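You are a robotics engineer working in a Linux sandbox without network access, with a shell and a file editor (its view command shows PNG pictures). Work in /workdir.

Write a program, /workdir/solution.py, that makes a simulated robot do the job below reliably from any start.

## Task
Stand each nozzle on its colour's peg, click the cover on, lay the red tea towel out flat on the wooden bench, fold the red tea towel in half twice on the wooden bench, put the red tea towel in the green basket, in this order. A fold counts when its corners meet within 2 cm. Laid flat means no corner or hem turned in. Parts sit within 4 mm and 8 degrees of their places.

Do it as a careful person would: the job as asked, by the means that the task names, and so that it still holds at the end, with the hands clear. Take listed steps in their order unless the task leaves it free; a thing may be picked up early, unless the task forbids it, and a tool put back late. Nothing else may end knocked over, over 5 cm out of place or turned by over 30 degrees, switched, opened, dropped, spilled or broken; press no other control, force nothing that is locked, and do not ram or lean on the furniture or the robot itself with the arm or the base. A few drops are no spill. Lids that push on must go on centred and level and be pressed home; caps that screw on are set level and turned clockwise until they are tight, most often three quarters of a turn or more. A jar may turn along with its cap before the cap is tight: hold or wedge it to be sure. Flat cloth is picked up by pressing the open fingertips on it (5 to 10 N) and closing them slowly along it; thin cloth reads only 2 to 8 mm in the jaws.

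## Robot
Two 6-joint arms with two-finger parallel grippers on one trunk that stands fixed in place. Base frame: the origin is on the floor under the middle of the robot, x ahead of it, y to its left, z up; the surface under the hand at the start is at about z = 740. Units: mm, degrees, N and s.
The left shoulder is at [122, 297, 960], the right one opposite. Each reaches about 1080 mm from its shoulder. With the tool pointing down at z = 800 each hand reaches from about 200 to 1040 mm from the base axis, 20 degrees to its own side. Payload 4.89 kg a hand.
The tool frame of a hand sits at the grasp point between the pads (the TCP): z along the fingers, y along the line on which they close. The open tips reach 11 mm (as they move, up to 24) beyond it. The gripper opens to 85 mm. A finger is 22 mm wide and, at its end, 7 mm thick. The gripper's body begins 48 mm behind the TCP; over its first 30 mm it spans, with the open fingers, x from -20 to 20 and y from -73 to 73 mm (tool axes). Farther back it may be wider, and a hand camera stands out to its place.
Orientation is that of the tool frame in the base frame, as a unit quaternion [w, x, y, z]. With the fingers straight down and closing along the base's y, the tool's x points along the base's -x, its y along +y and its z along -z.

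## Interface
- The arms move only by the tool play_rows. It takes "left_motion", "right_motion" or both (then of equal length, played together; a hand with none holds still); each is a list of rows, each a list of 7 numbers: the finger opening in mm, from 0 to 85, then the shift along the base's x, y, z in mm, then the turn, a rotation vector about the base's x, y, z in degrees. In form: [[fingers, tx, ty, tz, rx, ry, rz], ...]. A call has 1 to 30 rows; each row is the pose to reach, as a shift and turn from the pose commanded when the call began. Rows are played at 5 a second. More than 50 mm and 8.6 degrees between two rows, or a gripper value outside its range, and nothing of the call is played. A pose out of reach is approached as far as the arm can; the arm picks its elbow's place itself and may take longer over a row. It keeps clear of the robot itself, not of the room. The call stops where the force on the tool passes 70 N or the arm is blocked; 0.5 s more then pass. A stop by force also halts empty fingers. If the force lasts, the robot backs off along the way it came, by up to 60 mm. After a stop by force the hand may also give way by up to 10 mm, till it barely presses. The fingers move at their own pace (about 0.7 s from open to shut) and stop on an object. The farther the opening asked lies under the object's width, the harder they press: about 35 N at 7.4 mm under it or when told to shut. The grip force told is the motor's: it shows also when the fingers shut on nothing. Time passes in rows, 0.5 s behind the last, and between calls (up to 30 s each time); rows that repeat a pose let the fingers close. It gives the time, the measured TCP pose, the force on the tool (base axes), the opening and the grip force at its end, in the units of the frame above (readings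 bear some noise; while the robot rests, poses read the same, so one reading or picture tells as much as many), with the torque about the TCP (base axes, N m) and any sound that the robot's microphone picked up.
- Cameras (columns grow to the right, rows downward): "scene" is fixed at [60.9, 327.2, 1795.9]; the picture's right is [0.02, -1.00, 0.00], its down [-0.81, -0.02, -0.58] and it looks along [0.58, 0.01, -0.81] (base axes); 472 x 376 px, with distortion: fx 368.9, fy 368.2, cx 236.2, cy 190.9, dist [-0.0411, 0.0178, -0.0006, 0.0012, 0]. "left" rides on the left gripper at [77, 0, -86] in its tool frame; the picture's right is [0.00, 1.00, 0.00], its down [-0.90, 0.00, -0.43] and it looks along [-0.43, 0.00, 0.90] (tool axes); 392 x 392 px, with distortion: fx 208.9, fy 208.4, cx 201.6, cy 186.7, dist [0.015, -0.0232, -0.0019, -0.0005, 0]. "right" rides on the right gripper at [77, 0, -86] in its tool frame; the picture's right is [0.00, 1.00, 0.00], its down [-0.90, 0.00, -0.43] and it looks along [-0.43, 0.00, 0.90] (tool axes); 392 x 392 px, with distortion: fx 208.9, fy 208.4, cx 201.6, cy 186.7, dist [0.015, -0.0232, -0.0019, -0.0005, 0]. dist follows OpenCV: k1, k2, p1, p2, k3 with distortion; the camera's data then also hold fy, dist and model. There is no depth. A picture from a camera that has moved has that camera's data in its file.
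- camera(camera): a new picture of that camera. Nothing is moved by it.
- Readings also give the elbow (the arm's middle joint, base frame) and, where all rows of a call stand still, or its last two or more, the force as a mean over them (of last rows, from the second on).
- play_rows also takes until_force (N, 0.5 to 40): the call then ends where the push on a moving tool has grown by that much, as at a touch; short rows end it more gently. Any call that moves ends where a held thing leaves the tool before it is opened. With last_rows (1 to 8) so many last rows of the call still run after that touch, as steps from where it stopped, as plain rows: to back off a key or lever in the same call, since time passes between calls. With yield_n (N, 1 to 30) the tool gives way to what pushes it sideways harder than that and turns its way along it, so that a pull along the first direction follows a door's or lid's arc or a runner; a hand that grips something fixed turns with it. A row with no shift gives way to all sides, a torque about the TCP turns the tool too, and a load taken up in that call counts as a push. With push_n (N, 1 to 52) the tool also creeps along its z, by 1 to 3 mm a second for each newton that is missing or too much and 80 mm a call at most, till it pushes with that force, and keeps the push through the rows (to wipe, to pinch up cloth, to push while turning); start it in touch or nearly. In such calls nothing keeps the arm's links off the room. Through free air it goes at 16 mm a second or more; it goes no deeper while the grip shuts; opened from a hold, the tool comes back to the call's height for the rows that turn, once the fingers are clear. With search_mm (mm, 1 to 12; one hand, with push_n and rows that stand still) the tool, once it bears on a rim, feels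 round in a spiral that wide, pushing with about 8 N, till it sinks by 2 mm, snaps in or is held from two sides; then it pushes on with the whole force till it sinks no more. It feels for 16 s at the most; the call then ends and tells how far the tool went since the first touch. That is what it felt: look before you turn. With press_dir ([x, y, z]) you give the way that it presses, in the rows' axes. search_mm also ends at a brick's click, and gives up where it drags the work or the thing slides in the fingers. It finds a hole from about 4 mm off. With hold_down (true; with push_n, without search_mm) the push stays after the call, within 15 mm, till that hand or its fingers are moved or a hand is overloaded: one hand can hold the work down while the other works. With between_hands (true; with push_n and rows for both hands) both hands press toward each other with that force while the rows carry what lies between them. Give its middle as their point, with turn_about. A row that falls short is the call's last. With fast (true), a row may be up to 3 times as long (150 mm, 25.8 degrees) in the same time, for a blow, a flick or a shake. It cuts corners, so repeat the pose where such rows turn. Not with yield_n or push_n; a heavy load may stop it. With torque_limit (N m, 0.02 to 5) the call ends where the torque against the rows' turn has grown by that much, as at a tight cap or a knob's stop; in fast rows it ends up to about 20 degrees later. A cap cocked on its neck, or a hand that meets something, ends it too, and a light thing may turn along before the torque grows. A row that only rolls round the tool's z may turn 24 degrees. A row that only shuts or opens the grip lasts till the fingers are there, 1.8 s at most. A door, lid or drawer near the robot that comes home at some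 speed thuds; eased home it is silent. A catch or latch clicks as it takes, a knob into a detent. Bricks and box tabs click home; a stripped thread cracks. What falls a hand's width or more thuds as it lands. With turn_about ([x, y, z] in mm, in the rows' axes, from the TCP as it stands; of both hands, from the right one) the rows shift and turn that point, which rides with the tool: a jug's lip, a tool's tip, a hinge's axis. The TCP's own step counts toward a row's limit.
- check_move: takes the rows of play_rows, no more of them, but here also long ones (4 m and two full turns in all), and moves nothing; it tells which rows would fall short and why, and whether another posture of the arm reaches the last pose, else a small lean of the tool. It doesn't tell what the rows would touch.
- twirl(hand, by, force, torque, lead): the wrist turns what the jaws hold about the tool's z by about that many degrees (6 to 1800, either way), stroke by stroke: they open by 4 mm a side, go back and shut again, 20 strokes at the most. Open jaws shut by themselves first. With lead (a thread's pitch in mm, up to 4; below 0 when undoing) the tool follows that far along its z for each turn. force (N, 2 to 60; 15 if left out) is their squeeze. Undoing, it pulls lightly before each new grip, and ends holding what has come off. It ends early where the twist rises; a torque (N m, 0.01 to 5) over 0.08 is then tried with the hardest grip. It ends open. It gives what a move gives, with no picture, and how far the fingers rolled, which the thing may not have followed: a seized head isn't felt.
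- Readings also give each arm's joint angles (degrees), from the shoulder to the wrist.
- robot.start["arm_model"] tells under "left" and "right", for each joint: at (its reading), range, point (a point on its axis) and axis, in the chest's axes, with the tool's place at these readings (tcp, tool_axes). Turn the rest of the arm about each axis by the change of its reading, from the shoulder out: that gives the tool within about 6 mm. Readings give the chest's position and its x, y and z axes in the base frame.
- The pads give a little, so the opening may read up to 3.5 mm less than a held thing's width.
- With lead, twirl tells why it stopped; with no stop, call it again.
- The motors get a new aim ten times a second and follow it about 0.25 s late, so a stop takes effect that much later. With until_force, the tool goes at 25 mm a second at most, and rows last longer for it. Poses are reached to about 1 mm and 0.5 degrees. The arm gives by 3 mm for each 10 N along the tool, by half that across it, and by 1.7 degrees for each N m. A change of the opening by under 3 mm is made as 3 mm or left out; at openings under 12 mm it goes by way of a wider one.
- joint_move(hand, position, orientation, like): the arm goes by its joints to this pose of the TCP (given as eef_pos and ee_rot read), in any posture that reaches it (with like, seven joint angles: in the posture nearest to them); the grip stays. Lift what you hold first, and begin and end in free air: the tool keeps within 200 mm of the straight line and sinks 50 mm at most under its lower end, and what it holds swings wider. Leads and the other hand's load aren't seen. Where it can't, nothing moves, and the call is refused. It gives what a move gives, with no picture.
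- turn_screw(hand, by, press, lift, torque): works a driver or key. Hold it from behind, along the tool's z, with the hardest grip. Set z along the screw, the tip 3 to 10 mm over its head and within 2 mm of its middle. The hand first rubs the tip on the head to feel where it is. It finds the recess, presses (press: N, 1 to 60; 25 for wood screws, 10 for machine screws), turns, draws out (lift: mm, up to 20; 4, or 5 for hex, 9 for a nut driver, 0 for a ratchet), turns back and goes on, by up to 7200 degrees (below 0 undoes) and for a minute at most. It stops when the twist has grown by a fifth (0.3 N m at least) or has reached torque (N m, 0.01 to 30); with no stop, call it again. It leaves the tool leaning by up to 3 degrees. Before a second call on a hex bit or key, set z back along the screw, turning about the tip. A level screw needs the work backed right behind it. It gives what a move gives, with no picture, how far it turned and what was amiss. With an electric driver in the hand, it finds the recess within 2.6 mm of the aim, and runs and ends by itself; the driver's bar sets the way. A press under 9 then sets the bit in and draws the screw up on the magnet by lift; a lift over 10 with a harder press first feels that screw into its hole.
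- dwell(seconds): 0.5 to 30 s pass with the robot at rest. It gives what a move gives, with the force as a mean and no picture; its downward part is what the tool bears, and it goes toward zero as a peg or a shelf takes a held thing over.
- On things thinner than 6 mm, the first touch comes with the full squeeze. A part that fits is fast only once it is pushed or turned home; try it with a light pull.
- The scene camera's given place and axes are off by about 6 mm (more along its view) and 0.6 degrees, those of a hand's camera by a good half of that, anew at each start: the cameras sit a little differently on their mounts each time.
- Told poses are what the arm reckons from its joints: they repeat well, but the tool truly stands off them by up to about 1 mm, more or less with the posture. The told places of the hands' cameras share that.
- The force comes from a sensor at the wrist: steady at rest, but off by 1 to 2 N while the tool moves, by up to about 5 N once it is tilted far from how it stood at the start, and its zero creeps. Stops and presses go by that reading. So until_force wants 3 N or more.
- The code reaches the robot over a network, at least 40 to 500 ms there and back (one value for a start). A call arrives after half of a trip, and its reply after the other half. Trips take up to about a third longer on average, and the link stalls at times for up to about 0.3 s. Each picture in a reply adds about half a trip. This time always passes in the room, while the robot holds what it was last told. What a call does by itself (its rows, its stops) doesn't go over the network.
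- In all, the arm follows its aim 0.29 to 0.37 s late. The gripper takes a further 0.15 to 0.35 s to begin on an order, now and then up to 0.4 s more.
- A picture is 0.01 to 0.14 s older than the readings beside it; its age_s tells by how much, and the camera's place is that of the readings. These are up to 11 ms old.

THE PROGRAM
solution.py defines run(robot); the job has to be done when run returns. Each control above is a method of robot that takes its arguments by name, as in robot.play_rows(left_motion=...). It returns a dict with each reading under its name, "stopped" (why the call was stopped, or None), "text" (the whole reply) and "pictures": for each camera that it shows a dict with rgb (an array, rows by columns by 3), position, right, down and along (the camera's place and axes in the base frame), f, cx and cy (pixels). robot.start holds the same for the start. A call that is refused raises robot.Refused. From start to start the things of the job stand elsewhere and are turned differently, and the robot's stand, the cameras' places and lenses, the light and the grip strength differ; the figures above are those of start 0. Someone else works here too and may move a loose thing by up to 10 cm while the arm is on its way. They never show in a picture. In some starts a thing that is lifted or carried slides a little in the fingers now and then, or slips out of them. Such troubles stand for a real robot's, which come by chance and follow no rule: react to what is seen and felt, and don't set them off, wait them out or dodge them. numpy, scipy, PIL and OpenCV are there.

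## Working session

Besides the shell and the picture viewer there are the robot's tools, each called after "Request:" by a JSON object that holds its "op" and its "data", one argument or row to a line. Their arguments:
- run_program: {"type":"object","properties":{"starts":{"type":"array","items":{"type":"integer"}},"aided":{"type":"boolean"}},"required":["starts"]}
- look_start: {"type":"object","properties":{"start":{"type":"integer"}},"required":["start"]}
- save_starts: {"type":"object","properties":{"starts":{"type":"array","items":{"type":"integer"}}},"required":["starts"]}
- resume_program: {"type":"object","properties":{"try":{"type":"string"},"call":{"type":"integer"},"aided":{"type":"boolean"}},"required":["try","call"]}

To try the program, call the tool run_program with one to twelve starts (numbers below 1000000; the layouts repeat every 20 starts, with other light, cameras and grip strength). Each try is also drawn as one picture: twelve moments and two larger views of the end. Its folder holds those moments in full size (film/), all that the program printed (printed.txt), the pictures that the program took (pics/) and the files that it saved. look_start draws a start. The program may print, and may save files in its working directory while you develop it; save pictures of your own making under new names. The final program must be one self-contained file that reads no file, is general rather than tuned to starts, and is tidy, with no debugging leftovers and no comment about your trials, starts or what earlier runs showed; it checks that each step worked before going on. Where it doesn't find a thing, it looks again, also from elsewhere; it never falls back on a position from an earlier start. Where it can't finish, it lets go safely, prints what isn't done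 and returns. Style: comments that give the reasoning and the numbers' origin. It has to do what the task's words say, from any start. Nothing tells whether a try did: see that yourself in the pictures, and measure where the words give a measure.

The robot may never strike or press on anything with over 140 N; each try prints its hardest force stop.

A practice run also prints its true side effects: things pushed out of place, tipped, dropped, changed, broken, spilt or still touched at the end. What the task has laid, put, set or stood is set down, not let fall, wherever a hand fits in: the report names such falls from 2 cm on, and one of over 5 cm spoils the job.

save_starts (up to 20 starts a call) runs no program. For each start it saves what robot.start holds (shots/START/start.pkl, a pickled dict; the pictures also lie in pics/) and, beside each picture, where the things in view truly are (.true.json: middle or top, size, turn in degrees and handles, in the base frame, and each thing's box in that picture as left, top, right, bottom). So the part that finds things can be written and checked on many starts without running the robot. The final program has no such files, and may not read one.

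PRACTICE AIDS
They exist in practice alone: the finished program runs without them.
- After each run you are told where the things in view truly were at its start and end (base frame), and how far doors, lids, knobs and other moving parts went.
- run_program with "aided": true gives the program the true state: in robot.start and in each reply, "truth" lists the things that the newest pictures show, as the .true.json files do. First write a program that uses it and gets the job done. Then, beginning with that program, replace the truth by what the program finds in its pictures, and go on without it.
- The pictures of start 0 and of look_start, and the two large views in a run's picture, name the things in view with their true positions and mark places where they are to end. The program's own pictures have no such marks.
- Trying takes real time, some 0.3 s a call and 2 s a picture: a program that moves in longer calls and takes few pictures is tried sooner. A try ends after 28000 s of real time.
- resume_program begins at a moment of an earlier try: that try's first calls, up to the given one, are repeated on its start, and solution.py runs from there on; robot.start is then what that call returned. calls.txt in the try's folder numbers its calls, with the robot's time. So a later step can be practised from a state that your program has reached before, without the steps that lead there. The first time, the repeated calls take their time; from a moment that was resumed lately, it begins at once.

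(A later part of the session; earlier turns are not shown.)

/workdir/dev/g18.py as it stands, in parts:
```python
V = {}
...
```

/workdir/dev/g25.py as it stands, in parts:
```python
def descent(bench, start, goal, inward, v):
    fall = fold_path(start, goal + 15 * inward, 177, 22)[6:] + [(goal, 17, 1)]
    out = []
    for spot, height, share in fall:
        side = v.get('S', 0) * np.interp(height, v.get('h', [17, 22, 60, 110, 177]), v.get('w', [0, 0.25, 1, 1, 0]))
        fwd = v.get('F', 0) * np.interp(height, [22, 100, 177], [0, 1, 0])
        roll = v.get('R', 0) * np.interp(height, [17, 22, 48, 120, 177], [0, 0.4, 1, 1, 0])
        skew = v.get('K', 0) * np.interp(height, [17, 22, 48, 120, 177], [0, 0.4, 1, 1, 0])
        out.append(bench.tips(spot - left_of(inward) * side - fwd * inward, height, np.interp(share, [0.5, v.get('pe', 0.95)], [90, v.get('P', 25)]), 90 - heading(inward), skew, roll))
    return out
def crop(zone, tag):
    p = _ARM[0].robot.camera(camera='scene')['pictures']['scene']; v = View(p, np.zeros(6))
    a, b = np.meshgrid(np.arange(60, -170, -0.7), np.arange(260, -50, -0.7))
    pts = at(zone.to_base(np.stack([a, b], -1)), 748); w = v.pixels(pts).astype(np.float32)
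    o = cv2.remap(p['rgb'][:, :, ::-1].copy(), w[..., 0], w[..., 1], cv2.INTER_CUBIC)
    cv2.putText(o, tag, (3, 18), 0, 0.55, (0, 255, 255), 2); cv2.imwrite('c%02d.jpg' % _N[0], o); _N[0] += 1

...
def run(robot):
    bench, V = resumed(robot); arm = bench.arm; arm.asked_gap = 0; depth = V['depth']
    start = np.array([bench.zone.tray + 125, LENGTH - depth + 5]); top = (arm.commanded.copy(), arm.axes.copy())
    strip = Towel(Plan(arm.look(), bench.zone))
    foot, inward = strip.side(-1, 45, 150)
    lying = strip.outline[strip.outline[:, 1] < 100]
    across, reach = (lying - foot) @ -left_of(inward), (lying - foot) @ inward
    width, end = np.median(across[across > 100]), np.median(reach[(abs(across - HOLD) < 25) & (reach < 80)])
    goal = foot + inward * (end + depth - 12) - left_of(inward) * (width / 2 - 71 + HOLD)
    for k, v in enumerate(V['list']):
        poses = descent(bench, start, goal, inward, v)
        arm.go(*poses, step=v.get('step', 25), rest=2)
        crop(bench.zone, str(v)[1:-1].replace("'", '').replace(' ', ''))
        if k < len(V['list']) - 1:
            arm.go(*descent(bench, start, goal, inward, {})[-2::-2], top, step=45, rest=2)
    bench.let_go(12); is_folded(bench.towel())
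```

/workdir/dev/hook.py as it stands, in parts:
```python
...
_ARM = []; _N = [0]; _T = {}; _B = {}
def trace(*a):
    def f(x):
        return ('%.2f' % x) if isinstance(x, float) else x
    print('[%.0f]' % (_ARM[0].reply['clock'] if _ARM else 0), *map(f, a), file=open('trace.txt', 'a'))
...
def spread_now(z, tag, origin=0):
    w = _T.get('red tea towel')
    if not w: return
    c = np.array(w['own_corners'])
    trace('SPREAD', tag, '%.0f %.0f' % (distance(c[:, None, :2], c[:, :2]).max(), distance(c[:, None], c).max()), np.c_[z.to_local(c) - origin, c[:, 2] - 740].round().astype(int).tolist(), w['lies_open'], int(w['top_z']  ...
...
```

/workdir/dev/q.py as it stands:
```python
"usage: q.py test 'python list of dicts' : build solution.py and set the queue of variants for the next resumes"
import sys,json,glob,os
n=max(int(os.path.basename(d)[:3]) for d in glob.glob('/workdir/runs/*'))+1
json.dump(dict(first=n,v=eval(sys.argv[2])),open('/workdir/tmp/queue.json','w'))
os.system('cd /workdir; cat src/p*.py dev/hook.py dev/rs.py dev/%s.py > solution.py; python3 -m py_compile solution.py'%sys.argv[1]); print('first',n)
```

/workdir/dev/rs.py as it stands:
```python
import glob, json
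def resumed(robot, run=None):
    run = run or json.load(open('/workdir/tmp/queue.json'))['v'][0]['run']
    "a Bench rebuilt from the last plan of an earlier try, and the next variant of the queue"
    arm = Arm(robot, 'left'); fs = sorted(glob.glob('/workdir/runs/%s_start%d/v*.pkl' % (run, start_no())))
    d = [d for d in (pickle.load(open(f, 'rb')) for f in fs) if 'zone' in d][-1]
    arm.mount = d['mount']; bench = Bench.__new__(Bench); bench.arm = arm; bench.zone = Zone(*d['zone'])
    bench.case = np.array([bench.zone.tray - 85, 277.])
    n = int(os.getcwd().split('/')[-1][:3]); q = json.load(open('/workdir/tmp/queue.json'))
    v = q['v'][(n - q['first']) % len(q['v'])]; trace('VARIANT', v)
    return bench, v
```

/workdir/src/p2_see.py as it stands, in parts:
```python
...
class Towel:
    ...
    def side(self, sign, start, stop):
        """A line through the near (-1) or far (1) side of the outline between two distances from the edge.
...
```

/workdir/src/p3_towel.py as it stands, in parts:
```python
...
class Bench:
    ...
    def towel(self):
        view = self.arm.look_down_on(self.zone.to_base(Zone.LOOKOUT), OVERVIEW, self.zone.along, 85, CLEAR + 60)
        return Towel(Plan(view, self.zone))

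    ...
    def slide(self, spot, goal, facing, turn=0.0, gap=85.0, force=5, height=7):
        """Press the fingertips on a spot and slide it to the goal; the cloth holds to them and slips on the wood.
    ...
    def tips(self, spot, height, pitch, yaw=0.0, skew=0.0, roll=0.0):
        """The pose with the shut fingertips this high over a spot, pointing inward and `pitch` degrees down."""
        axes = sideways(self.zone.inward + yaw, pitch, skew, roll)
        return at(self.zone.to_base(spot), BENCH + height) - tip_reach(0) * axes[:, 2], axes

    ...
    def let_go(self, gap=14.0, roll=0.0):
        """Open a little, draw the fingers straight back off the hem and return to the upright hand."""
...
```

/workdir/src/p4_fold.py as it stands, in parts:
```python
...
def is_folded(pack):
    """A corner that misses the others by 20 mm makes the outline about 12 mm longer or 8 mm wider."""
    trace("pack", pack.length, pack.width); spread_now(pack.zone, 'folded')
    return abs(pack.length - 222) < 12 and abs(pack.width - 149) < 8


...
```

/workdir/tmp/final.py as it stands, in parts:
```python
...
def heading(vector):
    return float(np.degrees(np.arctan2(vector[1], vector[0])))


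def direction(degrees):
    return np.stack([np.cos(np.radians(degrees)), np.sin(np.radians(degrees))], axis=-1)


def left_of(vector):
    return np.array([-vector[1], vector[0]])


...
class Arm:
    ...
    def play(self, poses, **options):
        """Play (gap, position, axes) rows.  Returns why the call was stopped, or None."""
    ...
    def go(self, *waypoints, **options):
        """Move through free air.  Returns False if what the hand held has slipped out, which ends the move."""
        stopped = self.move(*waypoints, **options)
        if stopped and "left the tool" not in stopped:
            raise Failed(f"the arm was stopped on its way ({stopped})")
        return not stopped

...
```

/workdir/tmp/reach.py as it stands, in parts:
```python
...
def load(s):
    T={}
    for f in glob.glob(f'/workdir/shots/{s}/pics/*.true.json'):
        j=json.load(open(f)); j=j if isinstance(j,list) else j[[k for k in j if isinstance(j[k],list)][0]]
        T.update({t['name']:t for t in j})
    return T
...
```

Request:
{"op": "resume_program", "data": {
  "try": "154_start98",
  "call": 126,
  "aided": true
}}

```text
start 98: the program ran to its end; ended at 368 s after 38 calls; force stops 0; side effects: none; picture: runs/155_start98/film.png
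truly, at the start (base frame, mm): red piping nozzle middle [477.0, 197.0, 766.0], turned -135.0 degrees; orange piping nozzle middle [368.0, 222.0, 766.0], turned -135.0 degrees; yellow piping nozzle middle [544.0, 130.0, 766.0], turned -135.0 degrees; green piping nozzle middle [410.0, 264.0, 766.0], turned -135.0 degrees; blue piping nozzle middle [502.0, 88.0, 766.0], turned -135.0 degrees; purple piping nozzle middle [435.0, 155.0, 766.0], turned -135.0 degrees; case cover middle [504.0, 334.0, 784.0], turned -135.0 degrees; red tea towel middle [741.0, 460.0, 759.0], its own corners [[838.0, 461.0, 741.0], [822.0, 387.0, 741.0], [622.0, 502.0, 741.0], [749.0, 606.0, 741.0]], 26% lying open; wooden bench top [890.0, 327.0, 740.0], turned -135.0 degrees; towel basket top [974.0, 676.0, 744.0], turned -159.0 degrees; nozzle tray middle [511.0, 231.0, 746.0], turned -135.0 degrees; nozzle case middle [614.0, 224.0, 765.0], turned -135.0 degrees; nozzle leaflet middle [891.0, -49.0, 873.0], turned -139.0 degrees
truly, at the end (base frame, mm): red piping nozzle middle [477.0, 197.0, 766.0], turned -135.0 degrees; orange piping nozzle middle [368.0, 222.0, 766.0], turned -135.0 degrees; yellow piping nozzle middle [544.0, 130.0, 766.0], turned -135.0 degrees; green piping nozzle middle [410.0, 264.0, 766.0], turned -135.0 degrees; blue piping nozzle middle [502.0, 88.0, 766.0], turned -135.0 degrees; purple piping nozzle middle [435.0, 155.0, 766.0], turned -135.0 degrees; case cover middle [504.0, 334.0, 784.0], turned -135.0 degrees; red tea towel middle [635.0, 502.0, 747.0], its own corners [[509.0, 514.0, 741.0], [508.0, 510.0, 742.0], [526.0, 506.0, 746.0], [524.0, 509.0, 754.0]], 26% lying open; wooden bench top [890.0, 327.0, 740.0], turned -135.0 degrees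; towel basket top [986.0, 686.0, 744.0], turned -160.0 degrees; nozzle case middle [614.0, 224.0, 765.0], turned -135.0 degrees
```

```bash
cd /workdir/runs/155_start98; grep -E 'SPREAD|CRASH|SHORT|pack' trace.txt | cut -c1-250; python3 - <<'E'
import glob,cv2,numpy as np
t=[cv2.imread(f)[20:] if 0 else cv2.imread(f) for f in sorted(glob.glob('c*.jpg'))]
while len(t)%6: t.append(t[0]*0)
cv2.imwrite('/tmp/m.jpg',cv2.resize(np.vstack([np.hstack(t[i:i+6]) for i in range(0,len(t),6)]),None,fx=.8,fy=.8,interpolation=cv2.INTER_AREA))
E
```

```text
[368] pack 217.32 158.35
[368] SPREAD folded 19 20 [[-135, -4, 1], [-138, -2, 2], [-129, 14, 6], [-128, 10, 14]] 0.26 30
```

View /tmp/m.jpg

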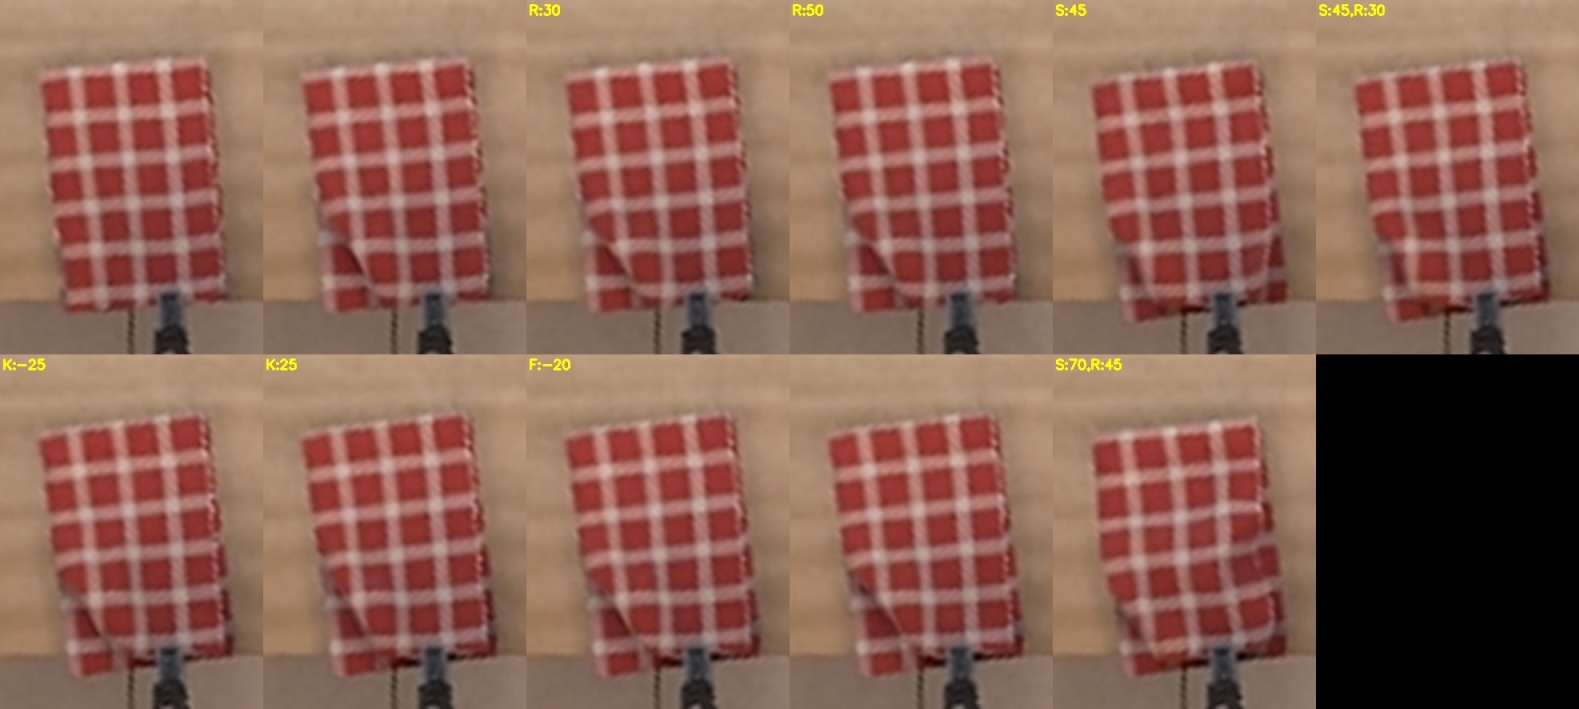

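```bash
cd /workdir && python3 - <<'E'
import glob,json,cv2,numpy as np
tuck={100:22,112:27,113:22,114:0,115:0,118:0,119:15,121:12,130:25,136:0,137:20,151:38,102:6,109:0,104:38,108:35}
t=[]
for s in sorted(tuck,key=tuck.get):
    d=glob.glob('runs/1[25][37]_start%d'%s); d=[x for x in d if x[5:8] in('153','127')][-1]
    for f in sorted(glob.glob(d+'/pics/*_left.png'))[::-1]:
        j=json.load(open(f[:-4]+'.json')); j=j.get('camera',j); r=np.array(j['right'])
        if abs(r@[.707,-.707,0])>0.8 and 990<j['position'][2]<1050: break
    im=cv2.resize(cv2.imread(f)[60:330,60:330],None,fx=1.45,fy=1.45,interpolation=cv2.INTER_CUBIC)
    cv2.putText(im,'%d tuck %d #%s'%(s,tuck[s],f.split('/')[-1][:3]),(5,20),0,0.6,(0,255,255),2); t.append(im)
cv2.imwrite('/tmp/m.jpg',np.vstack([np.hstack(t[i:i+4]) for i in range(0,16,4)]))
E
```

```text
(no output)
```

View /tmp/m.jpg

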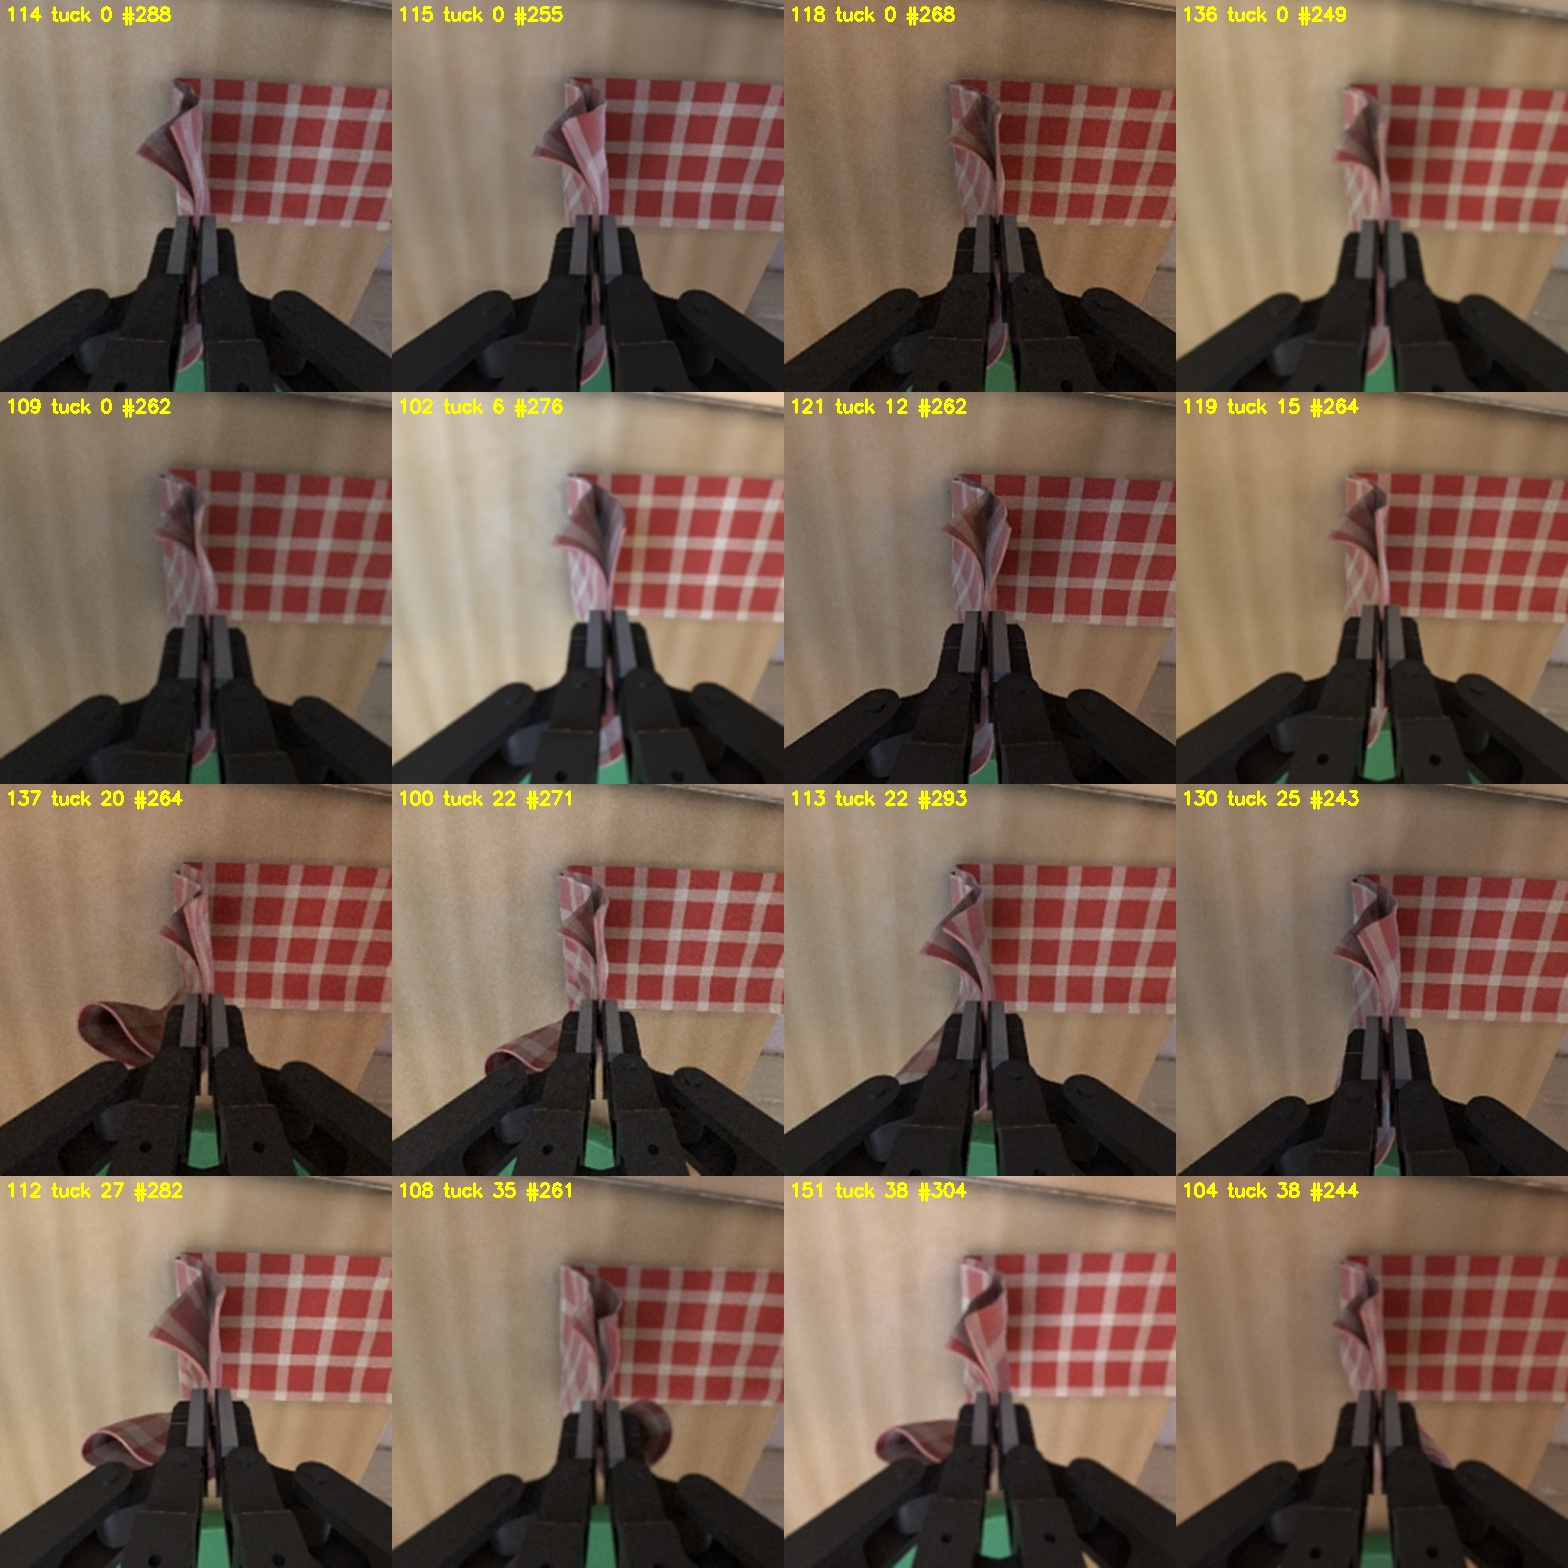

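```bash
cd /workdir && python3 - <<'E'
s=open('dev/g25.py').read()
s=s.replace("v.get('h', [17, 22, 60, 110, 177]), v.get('w', [0, 0.25, 1, 1, 0])","[17, 22, v.get('H', 100), 177], [0, 0.1, 1, 0.5]")
s=s.replace("np.interp(share, [0.5, v.get('pe', 0.95)], [90, v.get('P', 25)])","(np.interp(height, [17, 22, 48, 177], [25, (25 + v['P']) / 2, v['P'], 90]) if 'P' in v else np.interp(share, [0.5, 0.95], [90, 25]))")
s=s.replace("p = _ARM[0].robot.camera(camera='scene')['pictures']['scene'];","rep = _ARM[0].robot.camera(camera='scene'); _T.update({t['name']: t for t in rep['truth']}); spread_now(zone, tag); p = rep['pictures']['scene'];")
s=s.replace("        arm.go(*poses, step=v.get('step', 25), rest=2)\n","""        if v.get('fast'):
            arm.play([(0, *poses[i]) for i in v['fast']] + [(0, *poses[-1])] * 3, fast=True)
        else:
            arm.go(*poses, step=v.get('step', 25), rest=2)
""")
open('dev/g25.py','w').write(s)
E
cat > dev/cm.sh <<'E'
cd /workdir/runs/$1*; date; grep -E 'SPREAD|CRASH|SHORT|pack' trace.txt | cut -c1-250; python3 - <<'F'
import glob,cv2,numpy as np
t=[cv2.imread(f) for f in sorted(glob.glob('c*.jpg'))]
while len(t)%6: t.append(t[0]*0)
cv2.imwrite('/tmp/m.jpg',cv2.resize(np.vstack([np.hstack(t[i:i+6]) for i in range(0,len(t),6)]),None,fx=.8,fy=.8,interpolation=cv2.INTER_AREA))
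F
E
python3 dev/q.py g25 "[dict(run='144',depth=20.11,list=[dict(S=70,R=40),dict(),dict(P=90),dict(P=90,R=30),dict(P=5),dict(fast=[0,2,4,6]),dict(S=70),dict(S=70,R=40),dict(S=70,P=90),dict(S=100,H=125),dict(S=100,R=40)])]"
```

```text
first 156
```

Request:
{"op": "resume_program", "data": {
  "try": "154_start98",
  "call": 126,
  "aided": true
}}

```text
start 98: the program ran to its end; ended at 371 s after 38 calls; force stops 0; side effects: none; picture: runs/156_start98/film.png
truly, at the start (base frame, mm): red piping nozzle middle [477.0, 197.0, 766.0], turned -135.0 degrees; orange piping nozzle middle [368.0, 222.0, 766.0], turned -135.0 degrees; yellow piping nozzle middle [544.0, 130.0, 766.0], turned -135.0 degrees; green piping nozzle middle [410.0, 264.0, 766.0], turned -135.0 degrees; blue piping nozzle middle [502.0, 88.0, 766.0], turned -135.0 degrees; purple piping nozzle middle [435.0, 155.0, 766.0], turned -135.0 degrees; case cover middle [504.0, 334.0, 784.0], turned -135.0 degrees; red tea towel middle [741.0, 460.0, 759.0], its own corners [[838.0, 461.0, 741.0], [822.0, 387.0, 741.0], [622.0, 502.0, 741.0], [749.0, 606.0, 741.0]], 26% lying open; wooden bench top [890.0, 327.0, 740.0], turned -135.0 degrees; towel basket top [974.0, 676.0, 744.0], turned -159.0 degrees; nozzle tray middle [511.0, 231.0, 746.0], turned -135.0 degrees; nozzle case middle [614.0, 224.0, 765.0], turned -135.0 degrees; nozzle leaflet middle [891.0, -49.0, 873.0], turned -139.0 degrees
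truly, at the end (base frame, mm): red piping nozzle middle [477.0, 197.0, 766.0], turned -135.0 degrees; orange piping nozzle middle [368.0, 222.0, 766.0], turned -135.0 degrees; yellow piping nozzle middle [544.0, 130.0, 766.0], turned -135.0 degrees; green piping nozzle middle [410.0, 264.0, 766.0], turned -135.0 degrees; blue piping nozzle middle [502.0, 88.0, 766.0], turned -135.0 degrees; purple piping nozzle middle [435.0, 155.0, 766.0], turned -135.0 degrees; case cover middle [504.0, 334.0, 784.0], turned -135.0 degrees; red tea towel middle [639.0, 499.0, 745.0], its own corners [[515.0, 517.0, 741.0], [514.0, 514.0, 742.0], [517.0, 511.0, 746.0], [520.0, 511.0, 754.0]], 26% lying open; wooden bench top [890.0, 327.0, 740.0], turned -135.0 degrees; towel basket top [986.0, 686.0, 744.0], turned -160.0 degrees; nozzle case middle [614.0, 224.0, 765.0], turned -135.0 degrees
```

```bash
sh /workdir/dev/cm.sh 156
```

```text
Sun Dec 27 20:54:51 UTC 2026
[277] SPREAD S:70,R:40 5 22 [[-128, 0, 1], [-131, 2, 2], [-132, 0, 15], [-131, 4, 22]] 0.26 22
[285] SPREAD  7 22 [[-128, -1, 1], [-131, 1, 2], [-132, 0, 19], [-132, 5, 22]] 0.26 30
[294] SPREAD P:90 7 23 [[-128, -1, 1], [-132, 0, 2], [-133, 0, 20], [-131, 5, 23]] 0.26 30
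[303] SPREAD P:90,R:30 7 23 [[-128, -1, 1], [-132, 0, 2], [-133, 0, 20], [-131, 5, 23]] 0.26 29
[311] SPREAD P:5 8 22 [[-129, -2, 1], [-131, 0, 2], [-132, -1, 19], [-131, 5, 22]] 0.26 29
[317] SPREAD fast:[0,2,4,6] 8 22 [[-128, -2, 1], [-131, 0, 2], [-131, -2, 20], [-131, 5, 22]] 0.26 29
[325] SPREAD S:70 9 23 [[-128, -2, 1], [-131, 0, 2], [-131, 1, 18], [-131, 6, 22]] 0.26 28
[335] SPREAD S:70,R:40 10 24 [[-128, -2, 1], [-131, 0, 2], [-132, 5, 17], [-131, 7, 23]] 0.26 29
[344] SPREAD S:70,P:90 9 25 [[-128, -2, 1], [-132, -1, 2], [-132, 3, 20], [-130, 7, 24]] 0.26 27
[352] SPREAD S:100,H:125 11 25 [[-129, -2, 1], [-131, 0, 2], [-133, 5, 19], [-131, 9, 24]] 0.26 27
[362] SPREAD S:100,R:40 10 27 [[-129, -2, 1], [-131, 0, 2], [-131, 5, 18], [-130, 8, 26]] 0.26 28
[371] pack 217.66 153.50
[371] SPREAD folded 8 15 [[-129, -2, 1], [-131, 0, 2], [-131, 4, 6], [-129, 6, 14]] 0.26 26
```

View /tmp/m.jpg

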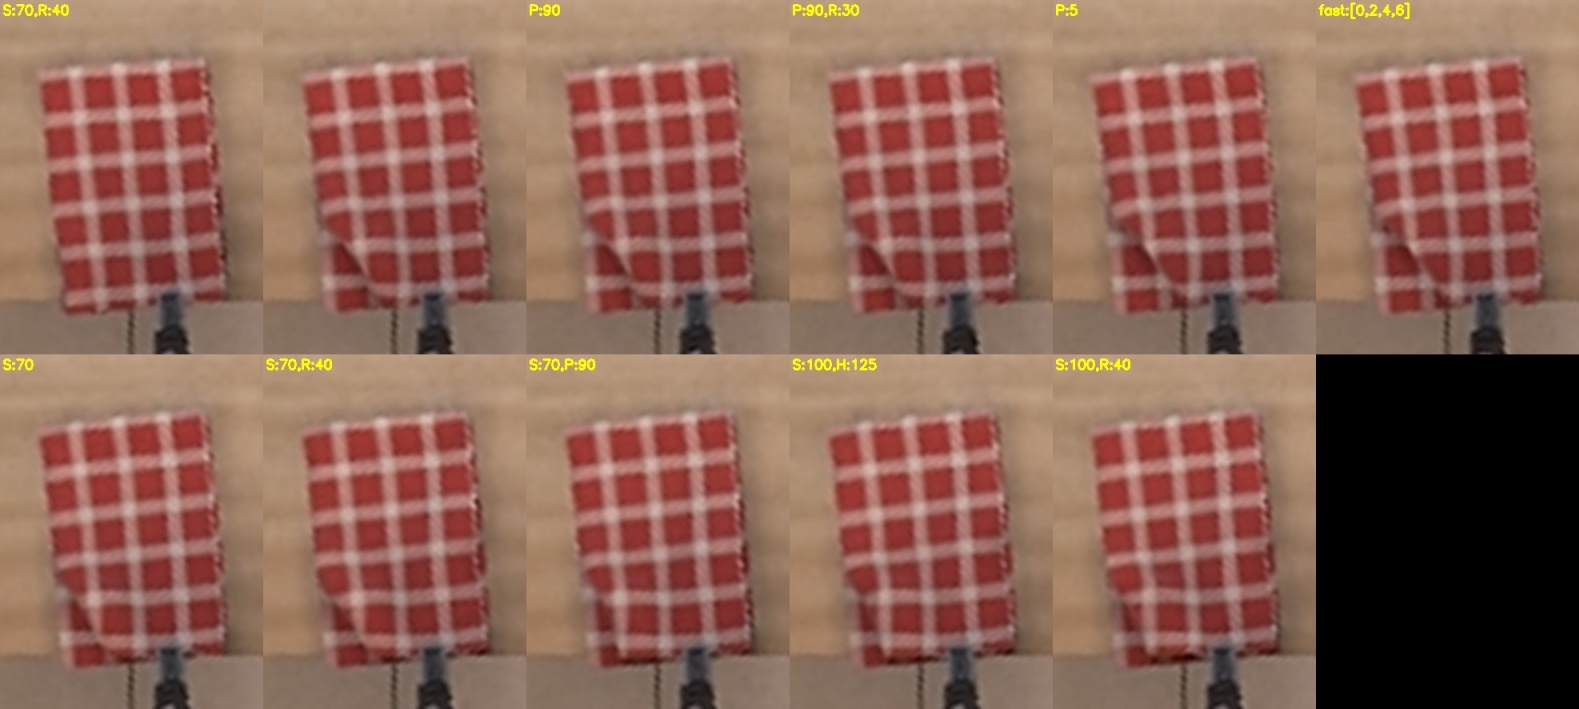

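```bash
cd /workdir && python3 - <<'E'
s=open('dev/g25.py').read()
s=s.replace("    bench.let_go(12); is_folded(bench.towel())\n","""    bench.let_go(12); pack = bench.towel(); is_folded(pack)
    for out, turn in V['outs']:
        foot, inward = pack.side(-1, 20, 150); sideward = -left_of(inward)
        spot = foot + inward * (out + 32) + 75 * sideward
        goal = spot - out * inward
        bench.slide(spot, goal, inward, turn)
        crop(bench.zone, 'out'); bench.towel()
        bench.slide(goal + [0, 5], spot + [0, 5], direction(heading(inward) + turn), -turn)
        pack = bench.towel(); is_folded(pack)
""")
open('dev/g26.py','w').write(s)
E
python3 dev/q.py g26 "[dict(run='144',depth=20.11,list=[dict(step=45),dict()],outs=[(80,0)])]"
```

```text
first 157
```

Request:
{"op": "resume_program", "data": {
  "try": "154_start98",
  "call": 126,
  "aided": true
}}

```text
start 98: the program ran to its end; ended at 319 s after 22 calls; force stops 0; side effects: none; picture: runs/157_start98/film.png
truly, at the start (base frame, mm): red piping nozzle middle [477.0, 197.0, 766.0], turned -135.0 degrees; orange piping nozzle middle [368.0, 222.0, 766.0], turned -135.0 degrees; yellow piping nozzle middle [544.0, 130.0, 766.0], turned -135.0 degrees; green piping nozzle middle [410.0, 264.0, 766.0], turned -135.0 degrees; blue piping nozzle middle [502.0, 88.0, 766.0], turned -135.0 degrees; purple piping nozzle middle [435.0, 155.0, 766.0], turned -135.0 degrees; case cover middle [504.0, 334.0, 784.0], turned -135.0 degrees; red tea towel middle [741.0, 460.0, 759.0], its own corners [[838.0, 461.0, 741.0], [822.0, 387.0, 741.0], [622.0, 502.0, 741.0], [749.0, 606.0, 741.0]], 26% lying open; wooden bench top [890.0, 327.0, 740.0], turned -135.0 degrees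; towel basket top [974.0, 676.0, 744.0], turned -159.0 degrees; nozzle tray middle [511.0, 231.0, 746.0], turned -135.0 degrees; nozzle case middle [614.0, 224.0, 765.0], turned -135.0 degrees; nozzle leaflet middle [891.0, -49.0, 873.0], turned -139.0 degrees
truly, at the end (base frame, mm): red piping nozzle middle [477.0, 197.0, 766.0], turned -135.0 degrees; orange piping nozzle middle [368.0, 222.0, 766.0], turned -135.0 degrees; yellow piping nozzle middle [544.0, 130.0, 766.0], turned -135.0 degrees; green piping nozzle middle [410.0, 264.0, 766.0], turned -135.0 degrees; blue piping nozzle middle [502.0, 88.0, 766.0], turned -135.0 degrees; purple piping nozzle middle [435.0, 155.0, 766.0], turned -135.0 degrees; case cover middle [504.0, 334.0, 784.0], turned -135.0 degrees; red tea towel middle [626.0, 510.0, 744.0], its own corners [[506.0, 530.0, 731.0], [503.0, 528.0, 736.0], [503.0, 534.0, 738.0], [505.0, 530.0, 750.0]], 26% lying open; wooden bench top [890.0, 327.0, 740.0], turned -135.0 degrees; towel basket top [986.0, 686.0, 744.0], turned -160.0 degrees; nozzle case middle [614.0, 224.0, 765.0], turned -135.0 degrees
```

```bash
cd /workdir/runs/157_start98; grep -E 'SPREAD|CRASH|SHORT|pack|slide' trace.txt | cut -c1-250; python3 - <<'F'
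import glob,cv2,numpy as np
t=[cv2.resize(cv2.imread(f)[60:360,0:340],None,fx=1.5,fy=1.5,interpolation=cv2.INTER_CUBIC) for f in sorted(glob.glob('v*.jpg'))[1:]]
cv2.imwrite('/tmp/m.jpg',np.hstack(t))
F
```

```text
[275] SPREAD step:45 6 24 [[-127, 0, 1], [-131, 2, 2], [-132, 0, 20], [-130, 5, 24]] 0.26 24
[283] SPREAD  9 24 [[-128, -4, 1], [-131, -3, 2], [-131, 0, 20], [-131, 5, 23]] 0.26 28
[292] pack 220.15 150.84
[292] SPREAD folded 5 15 [[-128, -4, 1], [-132, -2, 2], [-131, -5, 9], [-129, 0, 15]] 0.26 27
[300] slide [-51.2 105.9] [-57.4  26.1] 0 0.00 None [ 1.2 -0.5  4.8] [ 0.6 -0.6 -3.3]
[301] SPREAD out 34 37 [[-128, 3, -92], [-131, -2, -90], [-128, -12, -91], [-132, -31, -79]] 0.18 15
[314] slide [-57.4  31.1] [-51.2 110.9] 0 0.00 None [-2.1  1.8  4.9] [-0.   0.2 -3.3]
[319] pack 217.20 150.79
[319] SPREAD folded 6 19 [[-126, -17, -9], [-129, -18, -4], [-125, -22, -2], [-126, -18, 10]] 0.26 26
```

View /tmp/m.jpg

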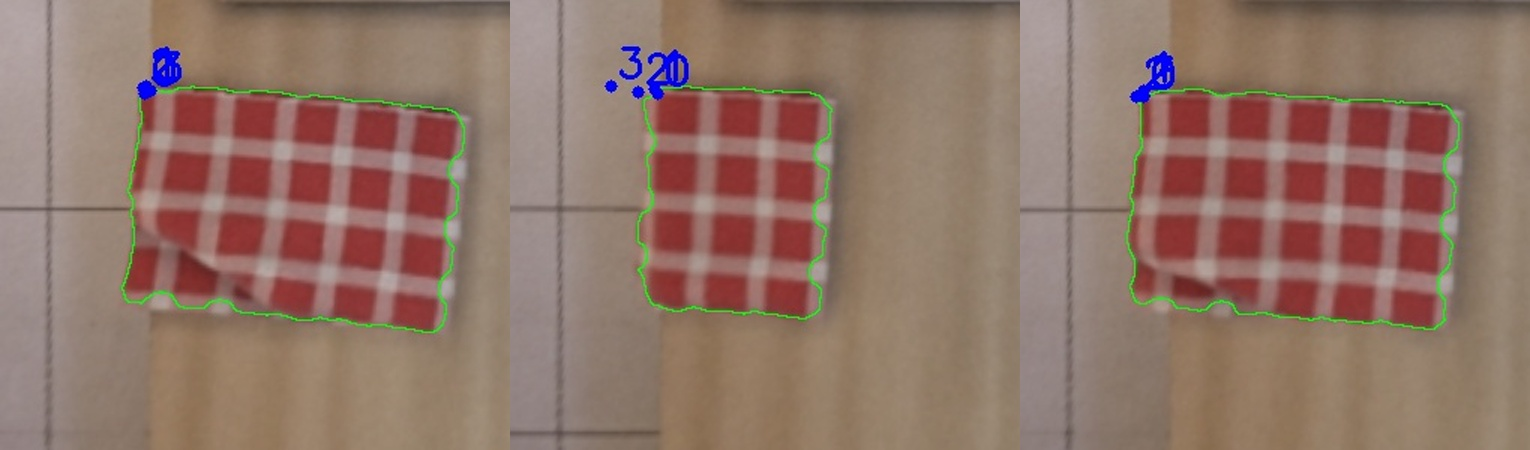

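```bash
cd /workdir && python3 - <<'E'
s=open('dev/g26.py').read()
s=s.replace("spot = foot + inward * (out + 32) + 75 * sideward\n        goal = spot - out * inward","spot = foot + inward * (out + 38) + 65 * sideward\n        goal = spot - out * inward + [-0.7 * turn, 0]")
s=s.replace("crop(bench.zone, 'out'); bench.towel()","bench.towel()")
s=s.replace("bench.slide(goal + [0, 5], spot + [0, 5],","bench.slide(goal + [0, 5], spot + [0, 20],")
open('dev/g26.py','w').write(s)
E
python3 dev/q.py g26 "[dict(run='144',depth=20.11,list=[dict(step=45),dict()],outs=[(80,-45)])]"
```

```text
first 158
```

Request:
{"op": "resume_program", "data": {
  "try": "154_start98",
  "call": 126,
  "aided": true
}}

```text
start 98: the program ran to its end; ended at 317 s after 21 calls; force stops 0; side effects: none; picture: runs/158_start98/film.png
truly, at the start (base frame, mm): red piping nozzle middle [477.0, 197.0, 766.0], turned -135.0 degrees; orange piping nozzle middle [368.0, 222.0, 766.0], turned -135.0 degrees; yellow piping nozzle middle [544.0, 130.0, 766.0], turned -135.0 degrees; green piping nozzle middle [410.0, 264.0, 766.0], turned -135.0 degrees; blue piping nozzle middle [502.0, 88.0, 766.0], turned -135.0 degrees; purple piping nozzle middle [435.0, 155.0, 766.0], turned -135.0 degrees; case cover middle [504.0, 334.0, 784.0], turned -135.0 degrees; red tea towel middle [741.0, 460.0, 759.0], its own corners [[838.0, 461.0, 741.0], [822.0, 387.0, 741.0], [622.0, 502.0, 741.0], [749.0, 606.0, 741.0]], 26% lying open; wooden bench top [890.0, 327.0, 740.0], turned -135.0 degrees; towel basket top [974.0, 676.0, 744.0], turned -159.0 degrees; nozzle tray middle [511.0, 231.0, 746.0], turned -135.0 degrees; nozzle case middle [614.0, 224.0, 765.0], turned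 -135.0 degrees; nozzle leaflet middle [891.0, -49.0, 873.0], turned -139.0 degrees
truly, at the end (base frame, mm): red piping nozzle middle [477.0, 197.0, 766.0], turned -135.0 degrees; orange piping nozzle middle [368.0, 222.0, 766.0], turned -135.0 degrees; yellow piping nozzle middle [544.0, 130.0, 766.0], turned -135.0 degrees; green piping nozzle middle [410.0, 264.0, 766.0], turned -135.0 degrees; blue piping nozzle middle [502.0, 88.0, 766.0], turned -135.0 degrees; purple piping nozzle middle [435.0, 155.0, 766.0], turned -135.0 degrees; case cover middle [504.0, 334.0, 784.0], turned -135.0 degrees; red tea towel middle [654.0, 492.0, 745.0], its own corners [[533.0, 514.0, 741.0], [532.0, 510.0, 742.0], [529.0, 517.0, 747.0], [534.0, 513.0, 756.0]], 26% lying open; wooden bench top [890.0, 327.0, 740.0], turned -135.0 degrees; towel basket top [986.0, 686.0, 744.0], turned -160.0 degrees; nozzle case middle [614.0, 224.0, 765.0], turned -135.0 degrees
```

```bash
cd /workdir; cat > dev/vm.sh <<'E'
cd /workdir/runs/$1*; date; grep -E 'SPREAD|CRASH|SHORT|pack|slide' trace.txt | cut -c1-250; python3 - <<'F'
import glob,cv2,numpy as np
t=[cv2.resize(cv2.imread(f)[60:400,0:340],None,fx=1.2,fy=1.2,interpolation=cv2.INTER_CUBIC) for f in sorted(glob.glob('v*.jpg'))[1:]]
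cv2.imwrite('/tmp/m.jpg',np.hstack(t))
F
E
sh dev/vm.sh 158
```

```text
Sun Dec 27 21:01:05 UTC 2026
[275] SPREAD step:45 7 24 [[-127, 0, 1], [-131, 2, 2], [-132, 0, 20], [-131, 5, 24]] 0.26 24
[283] SPREAD  7 25 [[-128, -1, 1], [-131, 0, 2], [-132, 0, 20], [-131, 5, 25]] 0.26 29
[292] pack 220.14 151.90
[292] SPREAD folded 5 15 [[-128, -1, 1], [-131, 0, 2], [-131, -5, 6], [-129, 0, 16]] 0.26 27
[300] slide [-61.3 113.2] [-35.4  33.4] -45 0.00 None [ 0.3 -1.   4.7] [ 0.6 -0.5 -2.9]
[312] slide [-35.4  38.4] [-61.3 133.2] 45 0.00 None [-1.3  2.3  6. ] [ 0.2  0.9 -4.1]
[317] pack 218.74 151.31
[317] SPREAD folded 8 15 [[-118, 13, 1], [-122, 15, 2], [-119, 8, 7], [-118, 15, 16]] 0.26 26
```

View /tmp/m.jpg

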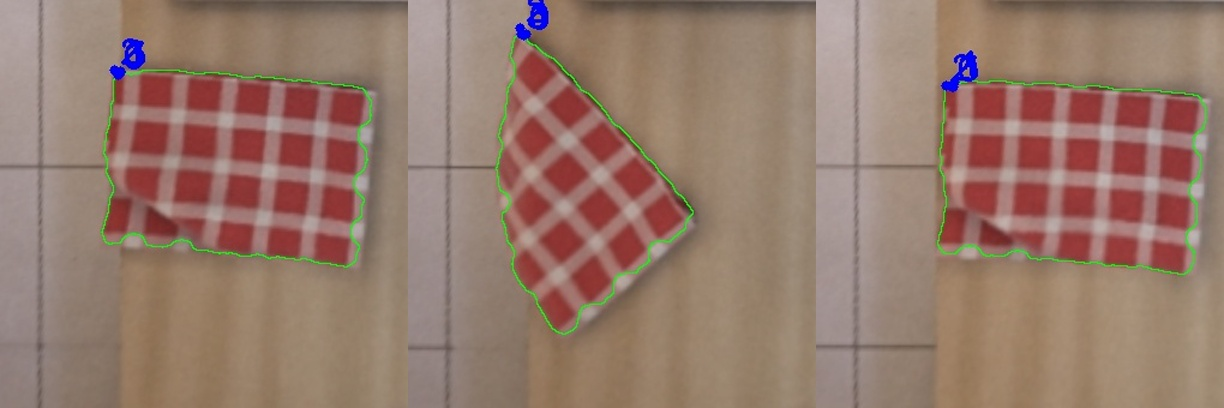

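```bash
cd /workdir && python3 - <<'E'
s=open('dev/g25.py').read()
s=s.replace("    bench.let_go(12); is_folded(bench.towel())\n","""    yaw, sideward, gap = 90 - heading(inward), -left_of(inward), V['gap']
    arm.play([(g, *bench.tips(goal, 17 + max(g / 2 - 4, 0), 25, yaw)) for g in (12, 12, gap, gap)])
    for k, (a, b, h) in enumerate(V['path']):
        arm.go(bench.tips(goal + a * sideward + b * inward, h + gap / 2, V.get('pitch', 20), yaw), step=V.get('step', 10), rest=0)
        if k in V.get('shots', ()): crop(bench.zone, 'k%d' % k)
    bench.let_go(gap); is_folded(bench.towel())
""").replace("        crop(bench.zone, str(v)[1:-1].replace(\"'\", '').replace(' ', ''))\n","        if k == len(V['list']) - 1: crop(bench.zone, 'down')\n")
open('dev/g27.py','w').write(s)
E
cat > dev/cv.sh <<'E'
cd /workdir/runs/$1*; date; grep -E 'SPREAD|CRASH|SHORT|pack|slide' trace.txt | cut -c1-250; python3 - <<'F'
import glob,cv2,numpy as np
t=[cv2.imread(f) for f in sorted(glob.glob('c*.jpg'))]
t+=[cv2.resize(cv2.imread(f)[100:330,0:310].transpose(1,0,2)[::-1,::-1].copy(),t[0].shape[1::-1],interpolation=cv2.INTER_CUBIC) for f in sorted(glob.glob('v*.jpg'))[1:]]
cv2.imwrite('/tmp/m.jpg',cv2.resize(np.hstack(t),None,fx=.9,fy=.9,interpolation=cv2.INTER_AREA))
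F
E
python3 dev/q.py g27 "[dict(run='144',depth=20.11,list=[dict(step=45),dict()],gap=24,path=[(20,12,22),(60,14,28),(90,14,25),(125,14,18)],shots=[1,2])]"
```

```text
first 159
```

Request:
{"op": "resume_program", "data": {
  "try": "154_start98",
  "call": 126,
  "aided": true
}}

```text
start 98: the program ran to its end; ended at 299 s after 17 calls; force stops 0; side effects: none; picture: runs/159_start98/film.png
truly, at the start (base frame, mm): red piping nozzle middle [477.0, 197.0, 766.0], turned -135.0 degrees; orange piping nozzle middle [368.0, 222.0, 766.0], turned -135.0 degrees; yellow piping nozzle middle [544.0, 130.0, 766.0], turned -135.0 degrees; green piping nozzle middle [410.0, 264.0, 766.0], turned -135.0 degrees; blue piping nozzle middle [502.0, 88.0, 766.0], turned -135.0 degrees; purple piping nozzle middle [435.0, 155.0, 766.0], turned -135.0 degrees; case cover middle [504.0, 334.0, 784.0], turned -135.0 degrees; red tea towel middle [741.0, 460.0, 759.0], its own corners [[838.0, 461.0, 741.0], [822.0, 387.0, 741.0], [622.0, 502.0, 741.0], [749.0, 606.0, 741.0]], 26% lying open; wooden bench top [890.0, 327.0, 740.0], turned -135.0 degrees; towel basket top [974.0, 676.0, 744.0], turned -159.0 degrees; nozzle tray middle [511.0, 231.0, 746.0], turned -135.0 degrees; nozzle case middle [614.0, 224.0, 765.0], turned -135.0 degrees; nozzle leaflet middle [891.0, -49.0, 873.0], turned -139.0 degrees
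truly, at the end (base frame, mm): red piping nozzle middle [477.0, 197.0, 766.0], turned -135.0 degrees; orange piping nozzle middle [368.0, 222.0, 766.0], turned -135.0 degrees; yellow piping nozzle middle [544.0, 130.0, 766.0], turned -135.0 degrees; green piping nozzle middle [410.0, 264.0, 766.0], turned -135.0 degrees; blue piping nozzle middle [502.0, 88.0, 766.0], turned -135.0 degrees; purple piping nozzle middle [435.0, 155.0, 766.0], turned -135.0 degrees; case cover middle [504.0, 334.0, 784.0], turned -135.0 degrees; red tea towel middle [651.0, 522.0, 746.0], its own corners [[516.0, 517.0, 741.0], [516.0, 517.0, 743.0], [576.0, 625.0, 739.0], [569.0, 615.0, 748.0]], 29% lying open; wooden bench top [890.0, 327.0, 740.0], turned -135.0 degrees; towel basket top [986.0, 686.0, 744.0], turned -160.0 degrees; nozzle case middle [614.0, 224.0, 765.0], turned -135.0 degrees
```

```bash
sh /workdir/dev/cv.sh 159
```

```text
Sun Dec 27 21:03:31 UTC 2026
[283] SPREAD down 7 22 [[-127, -2, 1], [-131, 0, 2], [-132, 0, 19], [-131, 5, 22]] 0.26 28
[288] SPREAD k1 56 57 [[-128, -1, 1], [-131, 0, 2], [-76, -14, 8], [-90, -9, 13]] 0.26 39
[289] SPREAD k2 81 82 [[-127, -2, 1], [-129, 0, 2], [-51, -23, 14], [-63, -17, 20]] 0.26 35
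[299] pack 234.73 192.47
[299] SPREAD folded 124 124 [[-128, -1, 1], [-128, -1, 3], [-9, -35, -1], [-21, -33, 8]] 0.29 27
```

View /tmp/m.jpg

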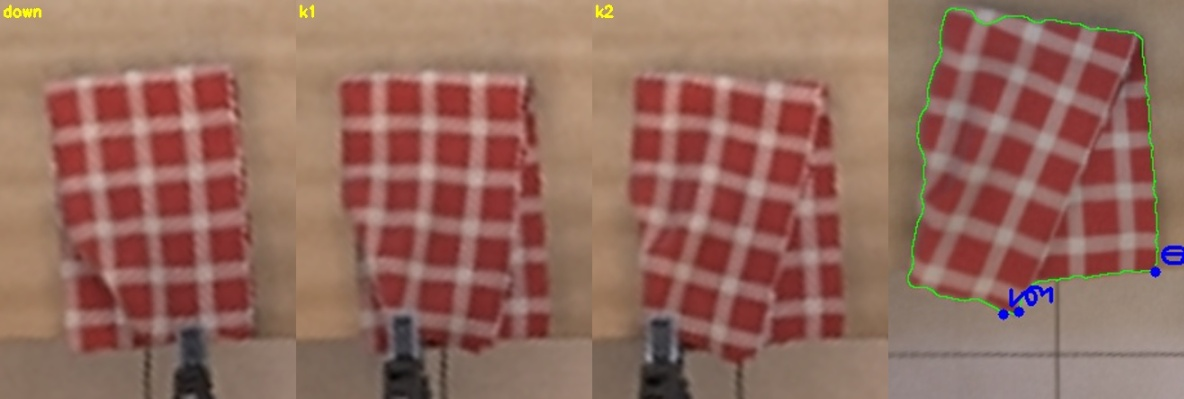

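```bash
cd /workdir && python3 - <<'E'
s=open('dev/g25.py').read()
s=s.replace("[17, 22, v.get('H', 100), 177], [0, 0.1, 1, 0.5])","[17, 22, v.get('H', 100), 110, 177], [0, v.get('E', 0.1), 1, 1, 0])")
s=s.replace("skew = v.get('K', 0) * np.interp(height, [17, 22, 48, 120, 177], [0, 0.4, 1, 1, 0])","skew = v.get('K', 0) * side / v.get('S', 1)")
s=s.replace("top, step=45, rest=2)","top, step=35, rest=2)")
open('dev/g25.py','w').write(s)
E
python3 dev/q.py g25 "[dict(run='144',depth=20.11,list=[dict(S=110,H=74,K=-25),dict(S=110,H=74,K=-25),dict(S=110,H=74),dict(S=110,H=74,K=-25,P=90),dict(S=110,H=74,K=-45,F=15),dict(S=110,H=48,K=-30,E=0.2)])]"
```

```text
first 160
```

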